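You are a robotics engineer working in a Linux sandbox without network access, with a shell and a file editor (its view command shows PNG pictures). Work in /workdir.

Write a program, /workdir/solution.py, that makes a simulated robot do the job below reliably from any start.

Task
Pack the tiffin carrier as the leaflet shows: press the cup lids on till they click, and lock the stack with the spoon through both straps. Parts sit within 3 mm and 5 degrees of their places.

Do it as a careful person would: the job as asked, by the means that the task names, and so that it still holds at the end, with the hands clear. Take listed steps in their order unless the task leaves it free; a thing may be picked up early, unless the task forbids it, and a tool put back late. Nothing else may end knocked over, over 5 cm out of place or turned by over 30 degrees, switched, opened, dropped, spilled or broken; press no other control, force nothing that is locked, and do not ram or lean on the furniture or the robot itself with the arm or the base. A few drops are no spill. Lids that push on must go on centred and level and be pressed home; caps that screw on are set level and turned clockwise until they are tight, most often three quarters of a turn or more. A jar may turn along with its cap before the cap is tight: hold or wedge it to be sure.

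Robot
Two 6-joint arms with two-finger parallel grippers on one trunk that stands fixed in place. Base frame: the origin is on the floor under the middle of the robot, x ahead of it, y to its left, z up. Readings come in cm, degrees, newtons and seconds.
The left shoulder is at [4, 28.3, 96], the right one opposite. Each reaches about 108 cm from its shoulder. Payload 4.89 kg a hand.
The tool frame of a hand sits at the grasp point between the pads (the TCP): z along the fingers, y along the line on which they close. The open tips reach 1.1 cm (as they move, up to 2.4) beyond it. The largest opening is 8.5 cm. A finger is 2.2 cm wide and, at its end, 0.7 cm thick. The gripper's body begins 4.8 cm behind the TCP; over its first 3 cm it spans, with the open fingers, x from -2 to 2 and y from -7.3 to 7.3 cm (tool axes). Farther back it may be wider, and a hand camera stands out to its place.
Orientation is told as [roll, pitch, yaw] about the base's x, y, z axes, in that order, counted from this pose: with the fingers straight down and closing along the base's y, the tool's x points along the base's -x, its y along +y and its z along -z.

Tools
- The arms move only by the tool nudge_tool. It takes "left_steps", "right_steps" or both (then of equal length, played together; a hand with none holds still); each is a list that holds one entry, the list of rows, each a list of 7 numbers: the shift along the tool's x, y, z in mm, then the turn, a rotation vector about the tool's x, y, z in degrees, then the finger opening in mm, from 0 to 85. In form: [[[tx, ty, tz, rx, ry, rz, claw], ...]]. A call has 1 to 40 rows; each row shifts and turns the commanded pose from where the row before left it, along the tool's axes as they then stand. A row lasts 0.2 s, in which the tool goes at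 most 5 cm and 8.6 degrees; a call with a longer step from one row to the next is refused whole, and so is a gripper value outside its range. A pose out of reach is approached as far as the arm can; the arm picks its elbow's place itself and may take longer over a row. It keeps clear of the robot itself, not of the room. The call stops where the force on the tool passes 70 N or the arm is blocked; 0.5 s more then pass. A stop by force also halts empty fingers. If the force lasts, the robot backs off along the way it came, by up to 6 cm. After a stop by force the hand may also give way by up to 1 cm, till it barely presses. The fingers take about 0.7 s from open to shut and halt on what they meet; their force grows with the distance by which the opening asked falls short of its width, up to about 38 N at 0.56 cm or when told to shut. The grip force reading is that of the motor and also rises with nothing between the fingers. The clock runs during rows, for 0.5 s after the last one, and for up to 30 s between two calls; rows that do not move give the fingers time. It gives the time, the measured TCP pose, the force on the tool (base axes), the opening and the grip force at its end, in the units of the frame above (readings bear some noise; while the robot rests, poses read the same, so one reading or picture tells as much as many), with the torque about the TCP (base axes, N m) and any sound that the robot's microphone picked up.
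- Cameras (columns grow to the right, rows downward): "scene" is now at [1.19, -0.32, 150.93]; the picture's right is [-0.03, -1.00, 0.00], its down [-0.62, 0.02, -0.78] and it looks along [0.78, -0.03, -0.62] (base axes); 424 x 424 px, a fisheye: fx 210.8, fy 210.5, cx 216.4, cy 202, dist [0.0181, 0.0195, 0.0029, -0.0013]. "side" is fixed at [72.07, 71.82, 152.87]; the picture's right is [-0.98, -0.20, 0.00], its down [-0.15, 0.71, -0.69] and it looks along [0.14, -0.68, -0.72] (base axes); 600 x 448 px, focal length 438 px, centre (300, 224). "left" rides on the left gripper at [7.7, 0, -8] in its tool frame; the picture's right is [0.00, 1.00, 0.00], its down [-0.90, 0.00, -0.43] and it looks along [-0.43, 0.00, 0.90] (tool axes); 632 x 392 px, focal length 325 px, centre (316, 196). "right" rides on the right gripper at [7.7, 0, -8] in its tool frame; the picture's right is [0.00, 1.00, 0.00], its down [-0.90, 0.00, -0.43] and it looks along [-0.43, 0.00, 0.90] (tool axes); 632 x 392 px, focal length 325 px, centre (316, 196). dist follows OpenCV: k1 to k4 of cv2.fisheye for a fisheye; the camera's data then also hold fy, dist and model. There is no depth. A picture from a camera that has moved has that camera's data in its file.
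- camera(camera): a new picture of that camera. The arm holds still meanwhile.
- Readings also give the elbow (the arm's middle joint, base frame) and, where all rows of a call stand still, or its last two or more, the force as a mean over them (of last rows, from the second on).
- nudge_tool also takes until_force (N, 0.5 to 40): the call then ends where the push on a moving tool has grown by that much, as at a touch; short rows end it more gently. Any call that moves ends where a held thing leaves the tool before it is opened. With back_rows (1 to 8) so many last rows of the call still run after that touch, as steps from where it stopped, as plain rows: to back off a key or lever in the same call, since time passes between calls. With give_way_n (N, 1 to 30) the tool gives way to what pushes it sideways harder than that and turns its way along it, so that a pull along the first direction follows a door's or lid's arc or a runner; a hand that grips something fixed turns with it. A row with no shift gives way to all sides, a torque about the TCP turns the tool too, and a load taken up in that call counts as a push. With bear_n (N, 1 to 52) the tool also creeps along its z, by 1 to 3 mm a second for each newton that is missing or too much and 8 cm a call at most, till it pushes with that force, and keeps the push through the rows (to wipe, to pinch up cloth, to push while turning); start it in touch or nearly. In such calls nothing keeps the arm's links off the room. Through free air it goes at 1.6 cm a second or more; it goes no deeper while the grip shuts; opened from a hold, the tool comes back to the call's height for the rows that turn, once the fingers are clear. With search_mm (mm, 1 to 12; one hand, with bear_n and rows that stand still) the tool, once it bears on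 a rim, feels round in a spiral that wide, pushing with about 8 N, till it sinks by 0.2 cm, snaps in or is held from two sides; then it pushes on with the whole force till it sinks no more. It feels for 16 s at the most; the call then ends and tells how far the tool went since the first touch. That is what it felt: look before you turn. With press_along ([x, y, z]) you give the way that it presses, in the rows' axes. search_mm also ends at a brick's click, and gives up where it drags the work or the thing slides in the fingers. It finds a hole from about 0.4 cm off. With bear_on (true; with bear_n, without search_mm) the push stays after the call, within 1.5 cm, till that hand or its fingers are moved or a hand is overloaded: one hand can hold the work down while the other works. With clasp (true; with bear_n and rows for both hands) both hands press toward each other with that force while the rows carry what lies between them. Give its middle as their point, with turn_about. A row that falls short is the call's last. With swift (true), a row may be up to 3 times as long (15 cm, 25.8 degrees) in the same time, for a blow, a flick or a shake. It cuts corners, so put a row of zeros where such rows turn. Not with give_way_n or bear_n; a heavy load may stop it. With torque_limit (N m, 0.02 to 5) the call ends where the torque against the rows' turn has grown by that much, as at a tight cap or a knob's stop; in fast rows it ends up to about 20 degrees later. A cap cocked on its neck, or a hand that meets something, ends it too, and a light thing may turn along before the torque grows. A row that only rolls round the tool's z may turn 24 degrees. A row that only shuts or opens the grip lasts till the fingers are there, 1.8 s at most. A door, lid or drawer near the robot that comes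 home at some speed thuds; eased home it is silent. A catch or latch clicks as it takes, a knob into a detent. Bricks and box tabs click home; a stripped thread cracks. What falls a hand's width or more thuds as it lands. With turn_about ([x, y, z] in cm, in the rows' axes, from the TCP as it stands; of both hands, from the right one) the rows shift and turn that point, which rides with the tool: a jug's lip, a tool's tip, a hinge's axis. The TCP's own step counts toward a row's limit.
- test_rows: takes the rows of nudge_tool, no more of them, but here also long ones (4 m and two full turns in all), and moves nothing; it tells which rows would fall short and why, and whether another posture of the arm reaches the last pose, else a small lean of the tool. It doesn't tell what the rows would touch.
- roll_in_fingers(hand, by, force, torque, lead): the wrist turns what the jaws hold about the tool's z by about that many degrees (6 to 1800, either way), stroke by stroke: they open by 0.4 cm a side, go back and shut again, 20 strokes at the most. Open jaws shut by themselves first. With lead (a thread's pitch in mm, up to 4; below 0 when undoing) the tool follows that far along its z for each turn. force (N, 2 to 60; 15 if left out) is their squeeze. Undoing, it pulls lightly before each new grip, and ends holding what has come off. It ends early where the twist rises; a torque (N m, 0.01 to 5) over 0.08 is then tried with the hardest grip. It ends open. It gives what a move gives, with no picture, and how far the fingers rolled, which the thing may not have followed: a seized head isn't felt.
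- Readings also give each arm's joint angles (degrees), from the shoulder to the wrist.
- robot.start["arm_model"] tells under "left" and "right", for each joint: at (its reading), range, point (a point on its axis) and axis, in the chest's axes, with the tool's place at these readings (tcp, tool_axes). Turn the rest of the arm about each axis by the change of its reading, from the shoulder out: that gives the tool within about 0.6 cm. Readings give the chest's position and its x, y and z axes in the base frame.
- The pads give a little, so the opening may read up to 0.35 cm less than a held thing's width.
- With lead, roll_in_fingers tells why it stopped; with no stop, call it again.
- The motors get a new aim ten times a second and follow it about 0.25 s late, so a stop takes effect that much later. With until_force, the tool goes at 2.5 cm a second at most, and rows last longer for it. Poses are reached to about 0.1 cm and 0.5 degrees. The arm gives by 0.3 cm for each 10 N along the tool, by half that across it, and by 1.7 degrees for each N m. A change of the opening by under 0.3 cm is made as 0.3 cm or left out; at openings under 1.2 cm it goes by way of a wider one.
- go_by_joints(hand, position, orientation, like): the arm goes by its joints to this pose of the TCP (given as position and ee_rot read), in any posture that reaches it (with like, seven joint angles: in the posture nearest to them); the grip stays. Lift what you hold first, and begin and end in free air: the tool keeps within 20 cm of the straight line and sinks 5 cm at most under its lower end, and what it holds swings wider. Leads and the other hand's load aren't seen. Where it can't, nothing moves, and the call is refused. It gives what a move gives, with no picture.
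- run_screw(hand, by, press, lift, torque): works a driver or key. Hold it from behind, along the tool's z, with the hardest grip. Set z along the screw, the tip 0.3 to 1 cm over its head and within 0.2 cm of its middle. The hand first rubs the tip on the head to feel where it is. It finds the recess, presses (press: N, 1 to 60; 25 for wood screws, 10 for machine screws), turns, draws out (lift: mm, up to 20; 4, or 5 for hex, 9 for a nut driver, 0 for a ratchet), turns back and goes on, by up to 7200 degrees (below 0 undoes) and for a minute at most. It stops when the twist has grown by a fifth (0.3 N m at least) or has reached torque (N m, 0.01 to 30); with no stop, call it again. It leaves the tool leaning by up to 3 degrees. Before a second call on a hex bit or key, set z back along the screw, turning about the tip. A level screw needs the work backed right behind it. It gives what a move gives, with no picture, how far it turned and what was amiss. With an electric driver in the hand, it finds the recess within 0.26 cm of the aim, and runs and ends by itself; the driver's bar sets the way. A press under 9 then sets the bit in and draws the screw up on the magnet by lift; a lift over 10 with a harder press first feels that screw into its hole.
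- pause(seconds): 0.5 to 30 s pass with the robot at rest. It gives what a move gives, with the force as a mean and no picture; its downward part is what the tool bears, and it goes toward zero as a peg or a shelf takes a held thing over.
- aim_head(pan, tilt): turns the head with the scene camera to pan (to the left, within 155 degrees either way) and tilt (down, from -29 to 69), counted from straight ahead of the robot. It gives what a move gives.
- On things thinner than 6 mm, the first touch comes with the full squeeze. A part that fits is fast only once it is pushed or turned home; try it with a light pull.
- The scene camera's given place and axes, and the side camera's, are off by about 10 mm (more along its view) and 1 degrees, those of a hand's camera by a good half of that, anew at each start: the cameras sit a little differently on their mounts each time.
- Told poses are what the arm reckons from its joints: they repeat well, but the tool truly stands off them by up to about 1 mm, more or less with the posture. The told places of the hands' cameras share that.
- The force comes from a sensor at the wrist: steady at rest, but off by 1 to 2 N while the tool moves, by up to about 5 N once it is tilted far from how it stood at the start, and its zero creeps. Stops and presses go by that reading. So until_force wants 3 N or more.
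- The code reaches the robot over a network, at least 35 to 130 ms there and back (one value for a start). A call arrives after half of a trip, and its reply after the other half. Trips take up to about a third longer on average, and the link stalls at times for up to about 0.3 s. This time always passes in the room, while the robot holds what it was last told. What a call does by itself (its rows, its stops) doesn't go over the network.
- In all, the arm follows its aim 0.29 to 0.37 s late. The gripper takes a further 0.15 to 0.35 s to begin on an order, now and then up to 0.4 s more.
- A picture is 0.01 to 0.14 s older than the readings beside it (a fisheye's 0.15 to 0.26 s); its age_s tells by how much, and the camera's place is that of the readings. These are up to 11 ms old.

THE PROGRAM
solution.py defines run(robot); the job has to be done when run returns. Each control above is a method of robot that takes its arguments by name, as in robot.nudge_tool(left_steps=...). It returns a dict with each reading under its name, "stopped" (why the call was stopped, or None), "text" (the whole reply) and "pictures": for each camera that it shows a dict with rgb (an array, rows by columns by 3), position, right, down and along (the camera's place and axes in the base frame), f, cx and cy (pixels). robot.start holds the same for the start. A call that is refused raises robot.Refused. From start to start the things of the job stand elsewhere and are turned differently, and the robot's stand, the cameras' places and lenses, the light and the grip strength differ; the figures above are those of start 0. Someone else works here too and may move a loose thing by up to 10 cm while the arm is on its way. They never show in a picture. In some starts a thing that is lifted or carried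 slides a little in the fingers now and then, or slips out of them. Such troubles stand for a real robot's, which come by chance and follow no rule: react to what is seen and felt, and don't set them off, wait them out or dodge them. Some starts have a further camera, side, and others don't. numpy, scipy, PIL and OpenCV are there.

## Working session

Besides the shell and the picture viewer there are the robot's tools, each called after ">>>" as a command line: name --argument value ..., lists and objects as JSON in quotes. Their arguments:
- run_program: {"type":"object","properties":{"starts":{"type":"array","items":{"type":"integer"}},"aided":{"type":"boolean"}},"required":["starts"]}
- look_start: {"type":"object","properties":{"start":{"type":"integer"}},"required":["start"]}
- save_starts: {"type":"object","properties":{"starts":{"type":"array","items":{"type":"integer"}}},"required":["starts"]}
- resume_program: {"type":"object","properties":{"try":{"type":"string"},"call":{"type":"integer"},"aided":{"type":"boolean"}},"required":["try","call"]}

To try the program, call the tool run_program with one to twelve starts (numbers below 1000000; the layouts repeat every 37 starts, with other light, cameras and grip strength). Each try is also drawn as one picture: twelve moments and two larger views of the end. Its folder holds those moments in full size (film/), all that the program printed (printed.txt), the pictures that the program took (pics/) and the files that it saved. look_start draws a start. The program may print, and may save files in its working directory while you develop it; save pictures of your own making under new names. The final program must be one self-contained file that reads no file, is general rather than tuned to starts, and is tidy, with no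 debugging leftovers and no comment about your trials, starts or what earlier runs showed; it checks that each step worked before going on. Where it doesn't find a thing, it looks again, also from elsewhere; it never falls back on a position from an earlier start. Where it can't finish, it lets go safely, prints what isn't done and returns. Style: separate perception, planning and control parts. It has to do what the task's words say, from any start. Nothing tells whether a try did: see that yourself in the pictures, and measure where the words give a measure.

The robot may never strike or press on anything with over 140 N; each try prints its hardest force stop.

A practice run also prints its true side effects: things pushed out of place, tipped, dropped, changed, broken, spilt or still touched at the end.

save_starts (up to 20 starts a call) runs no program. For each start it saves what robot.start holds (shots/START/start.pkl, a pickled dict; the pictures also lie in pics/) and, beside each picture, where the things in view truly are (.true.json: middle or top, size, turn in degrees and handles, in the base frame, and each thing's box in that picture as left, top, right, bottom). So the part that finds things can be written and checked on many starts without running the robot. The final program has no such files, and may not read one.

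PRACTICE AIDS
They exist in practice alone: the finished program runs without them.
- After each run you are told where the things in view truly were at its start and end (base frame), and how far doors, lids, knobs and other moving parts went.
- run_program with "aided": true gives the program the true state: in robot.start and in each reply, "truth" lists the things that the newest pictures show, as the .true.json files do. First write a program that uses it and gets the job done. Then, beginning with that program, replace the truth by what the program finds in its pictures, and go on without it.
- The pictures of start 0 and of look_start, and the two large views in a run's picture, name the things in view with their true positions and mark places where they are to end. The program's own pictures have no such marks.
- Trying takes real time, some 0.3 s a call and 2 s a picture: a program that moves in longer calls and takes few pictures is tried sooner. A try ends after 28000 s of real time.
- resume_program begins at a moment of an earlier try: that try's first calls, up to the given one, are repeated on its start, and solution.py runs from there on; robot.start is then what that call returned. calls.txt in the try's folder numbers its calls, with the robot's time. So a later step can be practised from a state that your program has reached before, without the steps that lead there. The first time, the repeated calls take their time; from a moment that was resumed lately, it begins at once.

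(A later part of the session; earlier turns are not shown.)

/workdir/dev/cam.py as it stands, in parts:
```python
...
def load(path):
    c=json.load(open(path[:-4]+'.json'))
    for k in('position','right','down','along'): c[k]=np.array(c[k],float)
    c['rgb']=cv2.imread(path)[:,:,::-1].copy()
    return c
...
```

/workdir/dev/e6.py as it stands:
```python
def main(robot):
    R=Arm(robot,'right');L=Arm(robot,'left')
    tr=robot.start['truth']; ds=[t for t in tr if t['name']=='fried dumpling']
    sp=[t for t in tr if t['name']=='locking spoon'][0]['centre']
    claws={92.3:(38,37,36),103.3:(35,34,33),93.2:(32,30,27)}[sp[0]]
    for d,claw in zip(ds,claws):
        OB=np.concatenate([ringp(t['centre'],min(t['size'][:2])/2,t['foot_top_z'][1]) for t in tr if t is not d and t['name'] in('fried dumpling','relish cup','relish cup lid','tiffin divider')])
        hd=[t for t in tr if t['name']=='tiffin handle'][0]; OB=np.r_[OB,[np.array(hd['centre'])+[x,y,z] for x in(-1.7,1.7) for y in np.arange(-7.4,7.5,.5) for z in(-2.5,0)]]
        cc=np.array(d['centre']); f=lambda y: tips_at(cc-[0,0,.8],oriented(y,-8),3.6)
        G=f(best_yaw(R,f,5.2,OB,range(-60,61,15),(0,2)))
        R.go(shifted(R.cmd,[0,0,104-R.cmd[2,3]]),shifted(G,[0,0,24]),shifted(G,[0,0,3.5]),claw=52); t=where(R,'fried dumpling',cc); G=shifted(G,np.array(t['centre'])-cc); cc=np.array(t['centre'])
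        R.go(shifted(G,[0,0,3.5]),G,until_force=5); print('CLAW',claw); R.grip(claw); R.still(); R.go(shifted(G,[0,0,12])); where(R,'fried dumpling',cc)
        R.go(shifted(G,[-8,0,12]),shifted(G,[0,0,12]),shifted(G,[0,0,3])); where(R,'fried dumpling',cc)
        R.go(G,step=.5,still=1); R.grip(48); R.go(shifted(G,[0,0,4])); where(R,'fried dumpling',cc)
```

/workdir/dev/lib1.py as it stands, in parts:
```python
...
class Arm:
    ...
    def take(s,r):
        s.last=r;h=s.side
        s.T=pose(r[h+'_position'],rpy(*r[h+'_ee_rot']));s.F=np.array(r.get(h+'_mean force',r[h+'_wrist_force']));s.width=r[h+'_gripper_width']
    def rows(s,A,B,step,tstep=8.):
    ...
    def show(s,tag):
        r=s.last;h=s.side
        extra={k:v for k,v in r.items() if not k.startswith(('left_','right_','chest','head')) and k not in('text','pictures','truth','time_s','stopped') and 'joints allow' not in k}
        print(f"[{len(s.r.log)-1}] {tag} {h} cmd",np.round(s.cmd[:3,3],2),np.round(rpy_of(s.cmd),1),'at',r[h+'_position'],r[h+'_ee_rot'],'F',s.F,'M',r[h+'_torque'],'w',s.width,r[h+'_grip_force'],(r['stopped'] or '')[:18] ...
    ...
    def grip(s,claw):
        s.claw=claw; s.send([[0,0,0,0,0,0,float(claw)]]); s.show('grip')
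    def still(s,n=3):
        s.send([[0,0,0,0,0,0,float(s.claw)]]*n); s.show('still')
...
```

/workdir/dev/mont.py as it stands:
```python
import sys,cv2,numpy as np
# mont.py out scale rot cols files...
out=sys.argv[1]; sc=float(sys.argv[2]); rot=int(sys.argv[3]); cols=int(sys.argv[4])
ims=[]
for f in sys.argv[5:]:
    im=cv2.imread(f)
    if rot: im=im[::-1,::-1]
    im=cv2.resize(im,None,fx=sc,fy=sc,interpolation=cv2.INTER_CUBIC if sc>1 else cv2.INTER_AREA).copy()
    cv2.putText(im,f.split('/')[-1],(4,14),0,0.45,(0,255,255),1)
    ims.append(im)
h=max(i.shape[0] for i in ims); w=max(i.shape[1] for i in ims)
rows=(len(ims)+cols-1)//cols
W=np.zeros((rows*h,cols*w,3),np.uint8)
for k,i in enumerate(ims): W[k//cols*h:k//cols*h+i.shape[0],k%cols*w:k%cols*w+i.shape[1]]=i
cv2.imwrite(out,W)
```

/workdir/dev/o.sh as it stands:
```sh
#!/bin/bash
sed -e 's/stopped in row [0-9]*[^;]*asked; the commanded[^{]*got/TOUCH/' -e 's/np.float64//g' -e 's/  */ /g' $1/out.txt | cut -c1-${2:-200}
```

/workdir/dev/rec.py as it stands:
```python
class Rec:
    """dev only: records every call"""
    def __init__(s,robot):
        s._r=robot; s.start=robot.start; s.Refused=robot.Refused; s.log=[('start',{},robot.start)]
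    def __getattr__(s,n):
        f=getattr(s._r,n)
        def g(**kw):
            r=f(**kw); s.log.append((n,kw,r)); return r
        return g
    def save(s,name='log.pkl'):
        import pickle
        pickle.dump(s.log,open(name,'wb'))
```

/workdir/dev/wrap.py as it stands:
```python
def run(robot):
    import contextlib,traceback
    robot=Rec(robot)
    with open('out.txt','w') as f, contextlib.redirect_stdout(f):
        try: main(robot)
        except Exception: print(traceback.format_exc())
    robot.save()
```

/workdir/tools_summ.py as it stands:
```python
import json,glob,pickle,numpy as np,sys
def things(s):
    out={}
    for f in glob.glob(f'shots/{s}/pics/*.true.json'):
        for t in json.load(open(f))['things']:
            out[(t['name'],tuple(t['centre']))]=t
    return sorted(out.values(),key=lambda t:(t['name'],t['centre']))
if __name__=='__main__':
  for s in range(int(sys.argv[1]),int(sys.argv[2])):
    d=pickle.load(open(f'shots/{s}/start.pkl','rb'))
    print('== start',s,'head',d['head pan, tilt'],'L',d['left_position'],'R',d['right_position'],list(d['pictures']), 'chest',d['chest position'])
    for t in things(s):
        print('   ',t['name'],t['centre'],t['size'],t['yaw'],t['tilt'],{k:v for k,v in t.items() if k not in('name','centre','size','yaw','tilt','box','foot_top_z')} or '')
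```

```bash
cd /workdir; for r in runs/015*; do echo $r; dev/o.sh $r | sed -e 's/cmd \[[^]]*\] \[[^]]*\]//' -e 's/M \[[^]]*\]//' | grep -v "go right\|best"; done
```

```text
runs/015_start0
 fried dumpling [90.9, -21.0, 77.4] 90.0 0 [75.6, 79.2]
CLAW 35
[4] grip right  at [90.57, -20.94, 78.84] [-0.2, -8.1, -0.1] F [ 0. -0.12 1.21]  w 3.51 0.4 stopped in row 1 ( {'stopped in row 1 (right h
[5] still right  at [90.57, -20.94, 78.85] [-0.2, -8.1, -0.1] F [ 0.01 -0.67 0.11]  w 3.51 0.4 
 fried dumpling [90.9, -21.0, 89.5] 90.0 0 [87.7, 91.3]
 fried dumpling [90.9, -21.1, 80.4] 90.0 0 [78.6, 82.2]
[11] grip right  at [90.59, -21.02, 78.84] [-0.1, -8.1, 0.0] F [0.6 0.39 0.22]  w 4.83 0.1 
 fried dumpling [90.9, -21.1, 77.4] 90.0 0 [75.6, 79.2]
 fried dumpling [87.6, -28.4, 77.4] -155.0 0 [75.6, 79.2]
CLAW 34
[17] grip right  at [87.31, -28.43, 78.91] [0.0, -8.1, 0.0] F [-0.31 -0.17 2.57]  w 3.39 4.1 
[18] still right  at [87.31, -28.43, 78.91] [0.0, -8.1, 0.0] F [-0.14 -0.21 4.34]  w 3.39 3.9 
 fried dumpling [87.5, -28.5, 89.4] -155.0 1 [87.5, 91.2]
 fried dumpling [87.5, -28.4, 80.3] -155.0 1 [78.5, 82.2]
[24] grip right  at [87.3, -28.38, 78.84] [0.0, -8.2, 0.0] F [ 0.46 -0.38 1.97]  w 4.83 0.1 
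 fried dumpling [87.6, -28.5, 77.4] -155.0 0 [75.6, 79.2]
 fried dumpling [90.9, -34.6, 77.4] 170.0 0 [75.6, 79.2]
CLAW 33
[30] grip right  at [90.59, -34.5, 78.82] [0.0, -8.1, -15.0] F [-0.12 0.13 1.71]  w 3.36 0.4 stopped in row 1 ( {'stopped in row 1 (right han
[31] still right  at [90.59, -34.5, 78.82] [0.0, -8.1, -15.0] F [0.51 0.09 0.81]  w 3.39 0.8 
 fried dumpling [90.9, -34.6, 89.5] 170.0 0 [87.7, 91.3]
 fried dumpling [90.9, -34.6, 80.5] 170.0 0 [78.7, 82.3]
[37] grip right  at [90.59, -34.51, 78.86] [0.0, -8.1, -15.0] F [ 0.3 -0.31 1. ]  w 4.89 0.1 
 fried dumpling [90.9, -34.6, 77.4] 171.0 0 [75.6, 79.2]
runs/015_start5
 fried dumpling [74.2, -21.0, 77.4] -81.0 0 [75.6, 79.2]
CLAW 32
[4] grip right  at [73.86, -21.07, 78.9] [0.1, -7.9, -0.2] F [-0.62 -0.54 1.46]  w 3.28 0.9 stopped in row 1 ( {'stopped in row 1 (right h
[5] still right  at [73.86, -21.07, 78.9] [0.1, -7.9, -0.2] F [-0.39 -0.55 0.35]  w 3.28 0.8 
 fried dumpling [74.2, -20.9, 89.4] -81.0 0 [87.6, 91.2]
 fried dumpling [74.2, -21.0, 80.4] -81.0 0 [78.6, 82.2]
[11] grip right  at [73.88, -21.04, 78.89] [0.1, -7.9, -0.2] F [0. 0.49 0.59]  w 4.83 0.2 
 fried dumpling [74.2, -21.0, 77.4] -81.0 0 [75.6, 79.2]
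 fried dumpling [80.3, -21.7, 77.4] -69.0 0 [75.6, 79.2]
CLAW 30
[17] grip right  at [79.93, -21.73, 78.86] [0.0, -8.0, -0.2] F [-0.84 0.14 1.95]  w 3.09 1.3 stopped in row 1 ( {'stopped in row 1 (right
[18] still right  at [79.93, -21.73, 78.86] [0.0, -8.0, -0.2] F [-0.37 0.01 0.62]  w 3.04 1.5 
 fried dumpling [80.3, -21.6, 89.5] -70.0 1 [87.6, 91.3]
 fried dumpling [80.3, -21.6, 80.4] -70.0 1 [78.6, 82.2]
[24] grip right  at [79.95, -21.69, 78.86] [0.0, -8.0, -0.2] F [ 0.07 -0.4 0.74]  w 4.83 0.1 
 fried dumpling [80.3, -21.6, 77.4] -70.0 0 [75.6, 79.2]
 fried dumpling [75.8, -39.7, 77.4] 66.0 0 [75.6, 79.2]
CLAW 27
[30] grip right  at [75.47, -39.64, 78.97] [0.1, -8.3, -14.9] F [-0.35 0.16 2.58]  w 2.96 8.1 
[31] still right  at [75.47, -39.64, 78.97] [0.2, -8.3, -14.9] F [-0.02 -0.04 3.46]  w 2.96 7.9 
 fried dumpling [75.8, -39.6, 89.3] 66.0 1 [87.5, 91.1]
 fried dumpling [75.8, -39.6, 80.3] 66.0 1 [78.5, 82.1]
[37] grip right  at [75.47, -39.59, 78.9] [-0.1, -8.0, -14.9] F [-0.44 -0.26 2.58]  w 4.83 0.1 
 fried dumpling [75.8, -39.6, 77.4] 66.0 0 [75.6, 79.2]
runs/015_start6
 fried dumpling [79.8, -20.8, 77.4] 91.0 0 [75.6, 79.2]
CLAW 38
[4] grip right  at [79.49, -20.67, 78.89] [0.1, -8.1, -30.1] F [-0.54 0.1 1.11]  w 3.8 0.0 stopped in row 1 ( {'stopped in row 1 (right
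[5] still right  at [79.49, -20.67, 78.9] [0.1, -8.1, -30.1] F [-0.18 0.16 0.5 ]  w 3.84 0.5 
 fried dumpling [79.8, -20.8, 89.3] 91.0 0 [87.5, 91.1]
 fried dumpling [79.9, -20.8, 80.3] 91.0 0 [78.5, 82.1]
[11] grip right  at [79.52, -20.63, 78.84] [0.1, -8.1, -30.1] F [-0.24 0.15 0.69]  w 4.81 0.2 
 fried dumpling [79.8, -20.8, 77.4] 91.0 0 [75.6, 79.2]
 fried dumpling [79.9, -27.6, 77.4] 131.0 0 [75.6, 79.2]
CLAW 37
[17] grip right  at [79.68, -27.86, 78.86] [-0.1, -7.9, 45.1] F [0.04 0.4 0.78]  w 3.67 2.0 
[18] still right  at [79.68, -27.86, 78.86] [-0.1, -7.9, 45.1] F [0.01 0.41 1.16]  w 3.67 1.5 
 fried dumpling [79.9, -27.6, 89.5] 131.0 0 [87.7, 91.3]
 fried dumpling [79.9, -27.6, 80.4] 131.0 0 [78.6, 82.3]
[24] grip right  at [79.69, -27.83, 78.86] [-0.1, -7.9, 45.1] F [-0.07 0.37 0.49]  w 4.81 0.0 
 fried dumpling [79.9, -27.6, 77.4] 131.0 0 [75.6, 79.2]
 fried dumpling [80.0, -34.4, 77.4] 171.0 0 [75.6, 79.2]
CLAW 36
[30] grip right  at [79.8, -34.08, 78.9] [0.0, -7.7, -45.1] F [-0.49 -0.14 1.34]  w 3.63 2.1 
[31] still right  at [79.8, -34.08, 78.9] [0.0, -7.7, -45.1] F [-0.45 -0.12 1.61]  w 3.63 1.8 
 fried dumpling [79.9, -34.5, 89.5] 171.0 1 [87.6, 91.3]
 fried dumpling [80.0, -34.5, 80.4] 171.0 1 [78.5, 82.2]
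[37] grip right  at [79.7, -34.27, 78.91] [-0.1, -8.2, -45.1] F [ 0.07 -0.11 0.63]  w 4.77 0.1 
 fried dumpling [80.0, -34.5, 77.4] 171.0 0 [75.6, 79.2]
```

```bash
cd /workdir; python - <<'E'
import pickle
for s in(6,0,5):
  log=pickle.load(open(f'/workdir/runs/015_start{s}/log.pkl','rb'))
  for i in(4,17,30):
    print(s,i,log[i][2]['text'].split('head pan')[1][20:330].replace('\n',' | '),[(log[j][2]['right_gripper_width'],log[j][2]['right_grip_force']) for j in(i,i+1,i+2,i+4,i+6)])
E
python dev/mont.py pics/m1.png 1 1 3 $(for s in 6 0 5; do ls runs/015_start$s/pics/*right.png | grep -v 000_ | sed -n '4p;8p;12p'; done)
```

```text
6 4  | stopped in row 1 (right hand): the held thing left the tool; the commanded pose is now the measured one [(3.8, 0.0), (3.84, 0.5), (3.84, 0.5), (3.84, 0.2), (3.84, 0.2)]
6 17  [(3.67, 2.0), (3.67, 1.5), (3.63, 1.2), (3.63, 1.7), (3.63, 1.1)]
6 30  [(3.63, 2.1), (3.63, 1.8), (3.63, 1.0), (3.63, 1.6), (3.63, 1.3)]
0 4  | stopped in row 1 (right hand): the held thing left the tool; the commanded pose is now the measured one [(3.51, 0.4), (3.51, 0.4), (3.57, 0.5), (3.51, 0.8), (3.51, 0.8)]
0 17  [(3.39, 4.1), (3.39, 3.9), (3.39, 3.7), (3.39, 3.2), (3.39, 3.7)]
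0 30  | stopped in row 1 (right hand): the held thing left the tool; the commanded pose is now the measured one [(3.36, 0.4), (3.39, 0.8), (3.39, 0.9), (3.39, 1.1), (3.39, 1.0)]
5 4 stopped in row 1 (right hand): the held thing left the tool; the commanded pose is now the measured one [(3.28, 0.9), (3.28, 0.8), (3.28, 0.4), (3.28, 0.8), (3.28, 1.1)]
5 17 stopped in row 1 (right hand): the held thing left the tool; the commanded pose is now the measured one [(3.09, 1.3), (3.04, 1.5), (3.04, 1.4), (3.04, 1.5), (3.04, 1.6)]
5 30  [(2.96, 8.1), (2.96, 7.9), (2.96, 7.4), (2.96, 7.8), (2.96, 7.4)]
```

View /workdir/pics/m1.png

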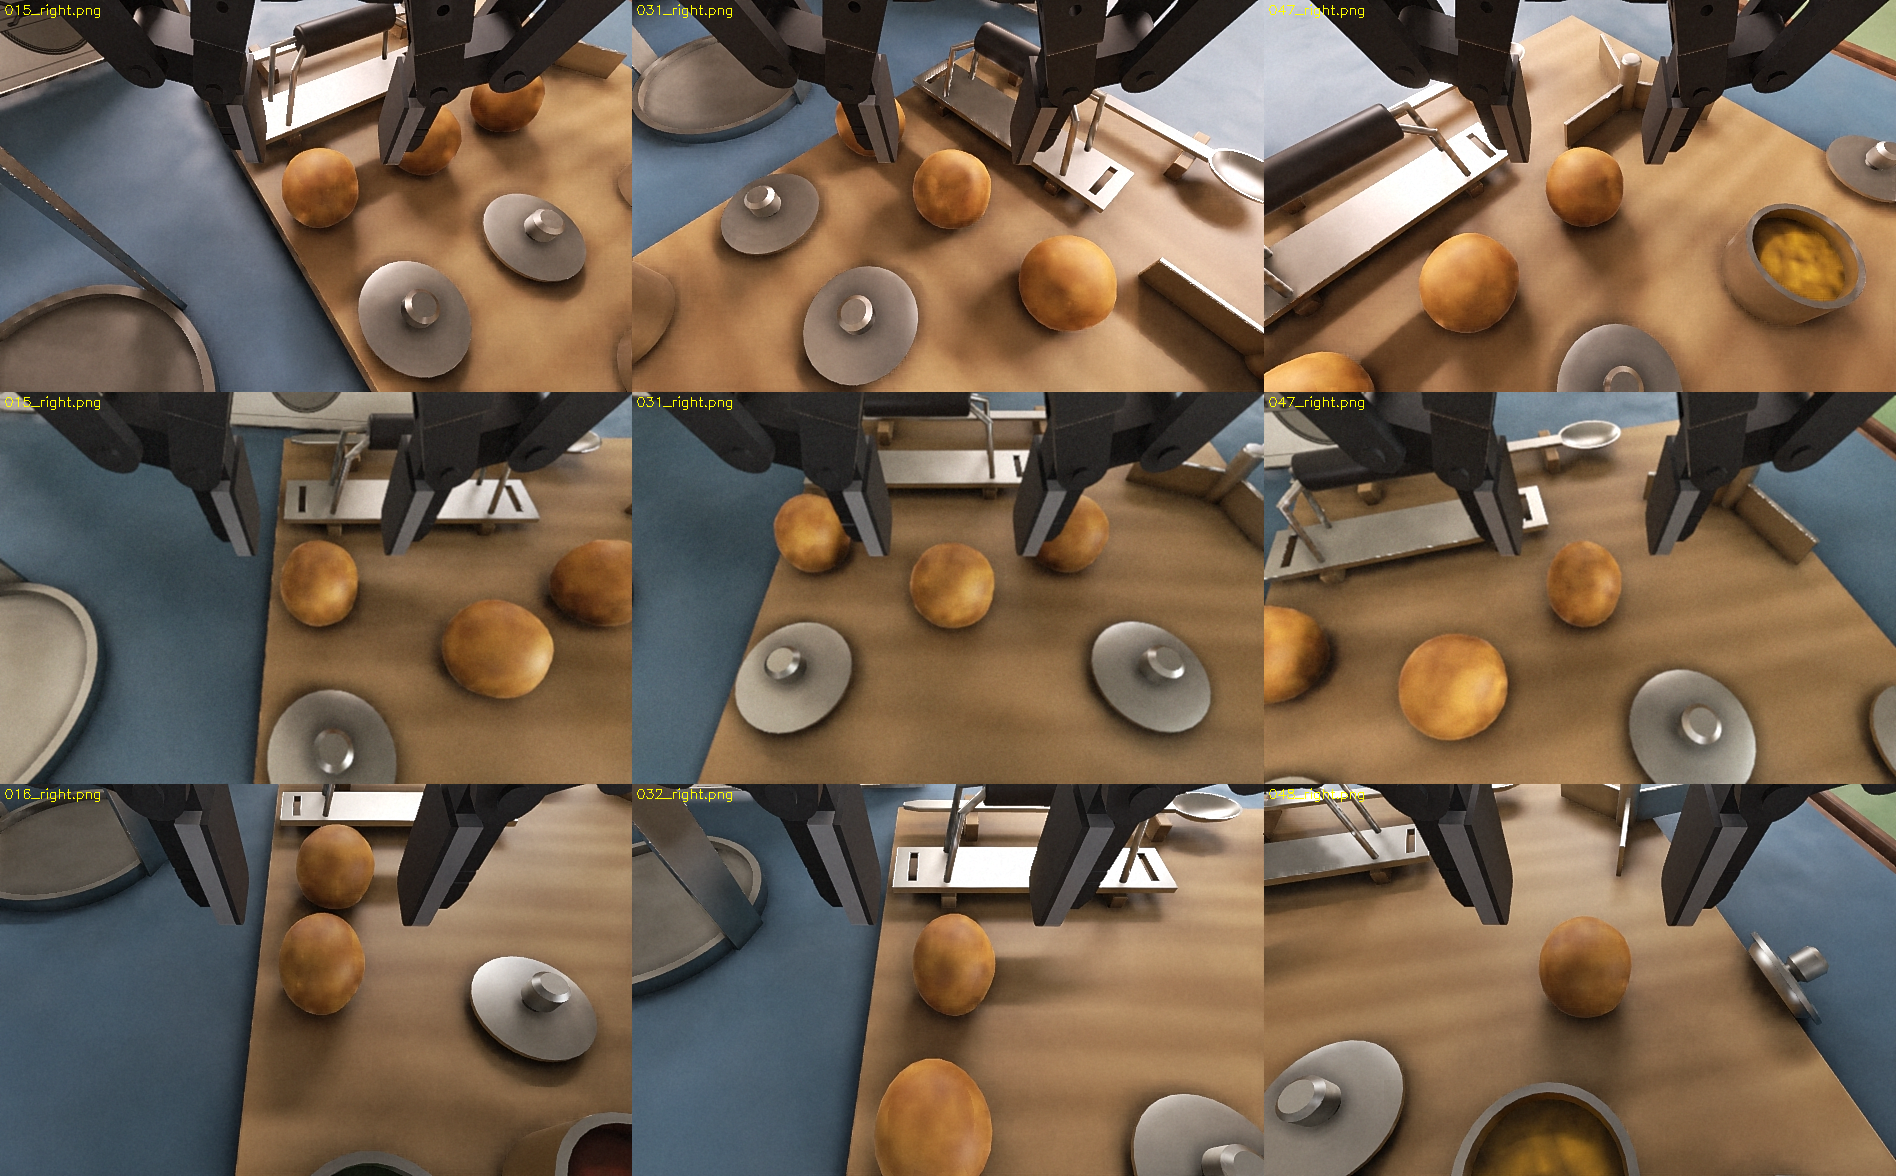

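```bash
cd /workdir; for s in 22 26 33 36; do python tools_summ.py $s $((s+1)) | grep -i "dump"; done; python - <<'E'
s=open('/workdir/dev/e6.py').read()
s=s.replace("{92.3:(38,37,36),103.3:(35,34,33),93.2:(32,30,27)}","{92.3:(37,37,37),103.3:(35,35,35),93.2:(33,33,33)}")
s=s.replace("R.grip(claw); R.still();","[R.grip(claw+3.2*k) for k in(4,3,2,1,0) if claw+3.2*k<48]; R.still();")
open('/workdir/dev/e6.py','w').write(s)
E
cat dev/lib1.py dev/rec.py dev/e6.py dev/wrap.py > solution.py
```

```text
    fried dumpling [69.9, -31.8, 77.4] [4.0, 4.0, 3.6] -174.0 0 
    fried dumpling [76.6, -16.2, 75.9] [4.0, 4.0, 3.6] -6.0 141 
    fried dumpling [85.9, -39.6, 77.4] [4.0, 4.0, 3.6] 170.0 0 
    fried dumpling [78.1, -33.7, 77.4] [4.0, 4.0, 3.6] 60.0 0 
    fried dumpling [84.9, -23.7, 77.4] [4.0, 4.0, 3.6] 127.0 0 
    fried dumpling [89.0, -7.9, 75.9] [4.0, 4.0, 3.6] -62.0 104 
    fried dumpling [70.7, -40.4, 77.4] [4.0, 4.0, 3.6] -158.0 0 
    fried dumpling [80.4, -49.4, 75.9] [4.0, 4.0, 3.6] -115.0 141 
    fried dumpling [85.9, -29.6, 77.4] [4.0, 4.0, 3.6] 170.0 0 
    fried dumpling [77.6, -38.3, 77.4] [4.0, 4.0, 3.6] 101.0 0 
    fried dumpling [83.6, -17.6, 75.8] [4.0, 4.0, 3.6] 0.0 0 
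    fried dumpling [85.9, -44.6, 77.4] [4.0, 4.0, 3.6] 170.0 0 
```

>>> run_program --starts '[6,0,5]' --aided true

```text
start 6: the program ran to its end; ended at 64 s after 48 calls; force stops 0; side effects: none; picture: runs/016_start6/film.png
truly, at the start (base frame, cm): tiffin frame middle [75.9, -6.5, 83.2], turned -54.0 degrees; deep tiffin tin middle [69.5, 13.8, 78.6], turned 151.0 degrees; tiffin cover middle [65.5, 41.8, 76.6], turned -159.0 degrees; flatbread tin middle [83.3, 42.0, 77.4], turned -164.0 degrees; relish cup middle [64.9, -21.5, 77.1], turned 91.0 degrees; tiffin divider middle [83.9, -41.1, 77.4], turned 1.0 degrees; fried dumpling middle [79.8, -20.8, 77.4], turned 91.0 degrees; relish cup middle [65.0, -29.3, 77.1], turned 91.0 degrees; deep tiffin tin middle [85.6, 11.8, 78.3], turned -179.0 degrees; fried dumpling middle [79.9, -27.6, 77.4], turned 131.0 degrees; tiffin handle middle [86.5, -26.2, 79.1], turned -89.0 degrees; relish cup middle [70.7, -38.1, 77.1], turned 33.0 degrees; fried dumpling middle [80.0, -34.4, 77.4], turned 171.0 degrees; locking spoon middle [92.3, -29.6, 76.7], turned -89.0 degrees; relish cup lid middle [72.6, -21.4, 76.7], turned 91.0 degrees; relish cup lid middle [72.7, -29.2, 76.7], turned 91.0 degrees
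truly, at the end (base frame, cm): tiffin frame middle [75.9, -6.5, 83.2], turned -54.0 degrees; deep tiffin tin middle [69.5, 13.8, 78.6], turned 151.0 degrees; tiffin cover middle [65.5, 41.8, 76.6], turned -159.0 degrees; flatbread tin middle [83.3, 42.0, 77.4], turned -164.0 degrees; relish cup middle [64.9, -21.5, 77.1], turned 91.0 degrees; tiffin divider middle [83.9, -41.1, 77.4], turned 1.0 degrees; fried dumpling middle [79.8, -20.8, 77.4], turned 91.0 degrees; relish cup middle [65.0, -29.3, 77.1], turned 91.0 degrees; deep tiffin tin middle [85.6, 11.8, 78.3], turned -179.0 degrees; fried dumpling middle [79.8, -27.6, 77.4], turned 130.0 degrees; tiffin handle middle [86.5, -26.2, 79.1], turned -89.0 degrees; relish cup middle [70.7, -38.1, 77.1], turned 33.0 degrees; fried dumpling middle [80.0, -34.5, 77.4], turned 171.0 degrees; locking spoon middle [92.3, -29.6, 76.7], turned -89.0 degrees; relish cup lid middle [72.6, -21.4, 76.7], turned 91.0 degrees; relish cup lid middle [72.7, -29.2, 76.7], turned 91.0 degrees

start 0: the program ran to its end; ended at 69 s after 51 calls; force stops 0; side effects: tiffin kachori broken; tiffin kachori broken; picture: runs/016_start0/film.png
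truly, at the start (base frame, cm): tiffin frame middle [86.4, -4.1, 83.2], turned 8.0 degrees; deep tiffin tin middle [80.3, 12.1, 78.6], turned -97.0 degrees; tiffin cover middle [81.2, 34.8, 76.6], turned -106.0 degrees; flatbread tin middle [98.2, 36.1, 77.4], turned -106.0 degrees; relish cup middle [76.0, -21.5, 77.1], turned 90.0 degrees; tiffin divider middle [94.4, -46.2, 77.4], turned 101.0 degrees; fried dumpling middle [90.9, -21.0, 77.4], turned 90.0 degrees; relish cup middle [76.0, -29.3, 77.1], turned 90.0 degrees; deep tiffin tin middle [97.1, 16.7, 78.6], turned 88.0 degrees; fried dumpling middle [87.6, -28.4, 77.4], turned -155.0 degrees; tiffin handle middle [97.5, -26.5, 79.1], turned -90.0 degrees; relish cup middle [76.0, -37.1, 77.1], turned 90.0 degrees; fried dumpling middle [90.9, -34.6, 77.4], turned 170.0 degrees; locking spoon middle [103.3, -30.0, 76.7], turned -90.0 degrees; relish cup lid middle [83.7, -21.5, 76.7], turned 90.0 degrees; relish cup lid middle [80.6, -46.3, 76.7], turned -54.0 degrees
truly, at the end (base frame, cm): tiffin frame middle [86.4, -4.1, 83.2], turned 8.0 degrees; deep tiffin tin middle [80.3, 12.1, 78.6], turned -97.0 degrees; tiffin cover middle [81.2, 34.8, 76.6], turned -106.0 degrees; flatbread tin middle [98.2, 36.1, 77.4], turned -106.0 degrees; relish cup middle [76.0, -21.5, 77.1], turned 90.0 degrees; tiffin divider middle [94.4, -46.2, 77.4], turned 101.0 degrees; fried dumpling middle [90.9, -21.1, 77.4], turned 90.0 degrees; relish cup middle [76.0, -29.3, 77.1], turned 90.0 degrees; deep tiffin tin middle [97.1, 16.7, 78.6], turned 88.0 degrees; fried dumpling middle [87.6, -28.5, 77.4], turned -155.0 degrees; tiffin handle middle [97.5, -26.5, 79.1], turned -90.0 degrees; relish cup middle [76.0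, -37.1, 77.1], turned 90.0 degrees; fried dumpling middle [90.9, -34.7, 77.4], turned 170.0 degrees; locking spoon middle [103.3, -30.0, 76.7], turned -90.0 degrees; relish cup lid middle [83.7, -21.5, 76.7], turned 90.0 degrees; relish cup lid middle [80.6, -46.3, 76.7], turned -54.0 degrees

start 5: the program ran to its end; ended at 69 s after 51 calls; force stops 0; side effects: tiffin kachori broken; picture: runs/016_start5/film.png
truly, at the start (base frame, cm): tiffin frame middle [86.7, -4.2, 83.2], turned -108.0 degrees; deep tiffin tin middle [65.9, 19.6, 78.6], turned -114.0 degrees; tiffin cover middle [69.2, 40.1, 76.6], turned 123.0 degrees; flatbread tin middle [88.9, 42.0, 77.4], turned -161.0 degrees; relish cup middle [65.0, -22.1, 77.1], turned -62.0 degrees; tiffin divider middle [88.2, -47.2, 77.4], turned -174.0 degrees; fried dumpling middle [74.2, -21.0, 77.4], turned -81.0 degrees; relish cup middle [65.9, -28.9, 77.1], turned 90.0 degrees; deep tiffin tin middle [83.0, 17.6, 78.6], turned -179.0 degrees; fried dumpling middle [80.3, -21.7, 77.4], turned -69.0 degrees; tiffin handle middle [87.4, -26.0, 79.1], turned -90.0 degrees; relish cup middle [69.0, -36.7, 77.1], turned -80.0 degrees; fried dumpling middle [75.8, -39.7, 77.4], turned 66.0 degrees; locking spoon middle [93.2, -29.4, 76.7], turned -90.0 degrees; relish cup lid middle [64.9, -43.1, 76.7], turned -89.0 degrees; relish cup lid middle [73.0, -29.8, 76.7], turned 180.0 degrees
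truly, at the end (base frame, cm): tiffin frame middle [86.7, -4.2, 83.2], turned -108.0 degrees; deep tiffin tin middle [65.9, 19.6, 78.6], turned -114.0 degrees; tiffin cover middle [69.2, 40.1, 76.6], turned 123.0 degrees; flatbread tin middle [88.9, 42.0, 77.4], turned -161.0 degrees; relish cup middle [65.0, -22.1, 77.1], turned -62.0 degrees; tiffin divider middle [88.2, -47.2, 77.4], turned -174.0 degrees; fried dumpling middle [74.1, -20.9, 77.4], turned -80.0 degrees; relish cup middle [65.9, -28.9, 77.1], turned 90.0 degrees; deep tiffin tin middle [83.0, 17.6, 78.6], turned -179.0 degrees; fried dumpling middle [80.3, -21.6, 77.4], turned -71.0 degrees; tiffin handle middle [87.4, -26.0, 79.1], turned -90.0 degrees; relish cup middle [69.0, -36.7, 77.1], turned -80.0 degrees; fried dumpling middle [75.9, -39.6, 77.4], turned 66.0 degrees; locking spoon middle [93.2, -29.4, 76.7], turned -90.0 degrees; relish cup lid middle [64.9, -43.1, 76.7], turned -89.0 degrees; relish cup lid middle [73.0, -29.8, 76.7], turned 180.0 degrees
```

```bash
cd /workdir; for r in runs/016*; do echo $r; dev/o.sh $r | sed -e 's/cmd \[[^]]*\] \[[^]]*\]//' -e 's/M \[[^]]*\]//' -e 's/at .* w / w /' | grep -v "go right\|best\|fried" | cut -c1-60 | tr '\n' ' ' | sed 's/CLAW/\nCLAW/g; s/grip right//g'; echo; done
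```

```text
runs/016_start0

CLAW 35 [4]    w 4.83 0.1  [5]    w 4.44 0.0  [6]    w 4.11 0.0  [7]    w 3.96 0.1  [8]    w 3.63 1.0 stopped in row 1 ( {'stopped in  [9] still right   w 3.57 1.0  [15]    w 4.83 0.0  
CLAW 35 [21]    w 4.83 0.1  [22]    w 4.44 0.0  [23]    w 4.11 0.0  [24]    w 3.87 0.5  [25]    w 3.57 0.5 stopped in row 1 ( {'stopped in [26] still right   w 3.57 0.8  [32]    w 4.83 0.0  
CLAW 35 [38]    w 4.77 0.0  [39]    w 4.44 0.0  [40]    w 4.17 0.1  [41]    w 3.72 1.0  [42]    w 3.51 3.2  [43] still right   w 3.51 3.0  [49]    w 4.83 0.0  
runs/016_start5

CLAW 33 [4]    w 4.64 0.1  [5]    w 4.24 0.0  [6]    w 3.93 0.1  [7]    w 3.53 2.0  [8]    w 3.36 4.3  [9] still right   w 3.36 4.0  [15]    w 4.77 0.0  
CLAW 33 [21]    w 4.56 0.1  [22]    w 4.28 0.1  [23]    w 3.97 0.1  [24]    w 3.59 1.6  [25]    w 3.36 1.8 stopped in row 1 ( {'stopped in [26] still right   w 3.36 1.2  [32]    w 4.81 0.0  
CLAW 33 [38]    w 4.6 0.1  [39]    w 4.33 0.1  [40]    w 3.93 0.4  [41]    w 3.53 2.4  [42]    w 3.36 4.3  [43] still right   w 3.36 4.4  [49]    w 4.87 0.1  
runs/016_start6

CLAW 37 [4]    w 4.64 0.0  [5]    w 4.33 0.1  [6]    w 4.03 0.0  [7]    w 3.93 0.2  [8] still right   w 3.76 0.8 stopped in row 1 ( {'stopped in [14]    w 4.83 0.1  
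CLAW 37 [20]    w 4.64 0.0  [21]    w 4.33 0.1  [22]    w 4.03 0.0  [23]    w 3.67 1.5  [24] still right   w 3.67 1.5  [30]    w 4.83 0.2  
CLAW 37 [36]    w 4.64 0.1  [37]    w 4.37 0.2  [38]    w 4.03 0.0  [39]    w 3.67 2.2  [40] still right   w 3.67 1.1  [46]    w 4.81 0.1  
```

```bash
mkdir -p /workdir/src; cd /workdir; cat > dev/t_boards.py <<'E'
import sys,pickle,time; sys.path.insert(0,'dev'); sys.path.insert(0,'.')
from lib1 import *
from tools_summ import things
def plan_view(p,z,xs,ys):
    X,Y=np.meshgrid(xs,ys,indexing='ij')
    Q=(np.stack([X,Y,0*X+z],-1)-p['position'])@np.array([p['right'],p['down'],p['along']]).T
    r=np.hypot(Q[...,0],Q[...,1])+1e-9; th=np.arctan2(r,Q[...,2])
    d=th*(1+sum(k*th**(2*i+2) for i,k in enumerate(p['dist'])))/r
    return cv2.remap(p['rgb'],np.float32(p['cx']+p['f']*d*Q[...,0]-.5),np.float32(p['cy']+p['fy']*d*Q[...,1]-.5),cv2.INTER_LINEAR)
if __name__=='__main__':
  ims=[]
  for s in range(37):
    d=pickle.load(open(f'shots/{s}/start.pkl','rb')); p=d['pictures']['scene']
    sp=[t for t in things(s) if t['name']=='locking spoon'][0]
    im=plan_view(p,75.6,np.arange(130,30,-.5)+sp['centre'][0]-95,np.arange(70,-70,-.5)+sp['centre'][1]+30)
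    im=im[:,:,::-1].copy(); cv2.putText(im,str(s),(3,14),0,.5,(0,255,255),1); ims.append(im)
  ims=ims[:30]
  cv2.imwrite('pics/m1.png',np.vstack([np.hstack(ims[i:i+6]) for i in range(0,30,6)]))
E
python dev/t_boards.py
```

```text
(no output)
```

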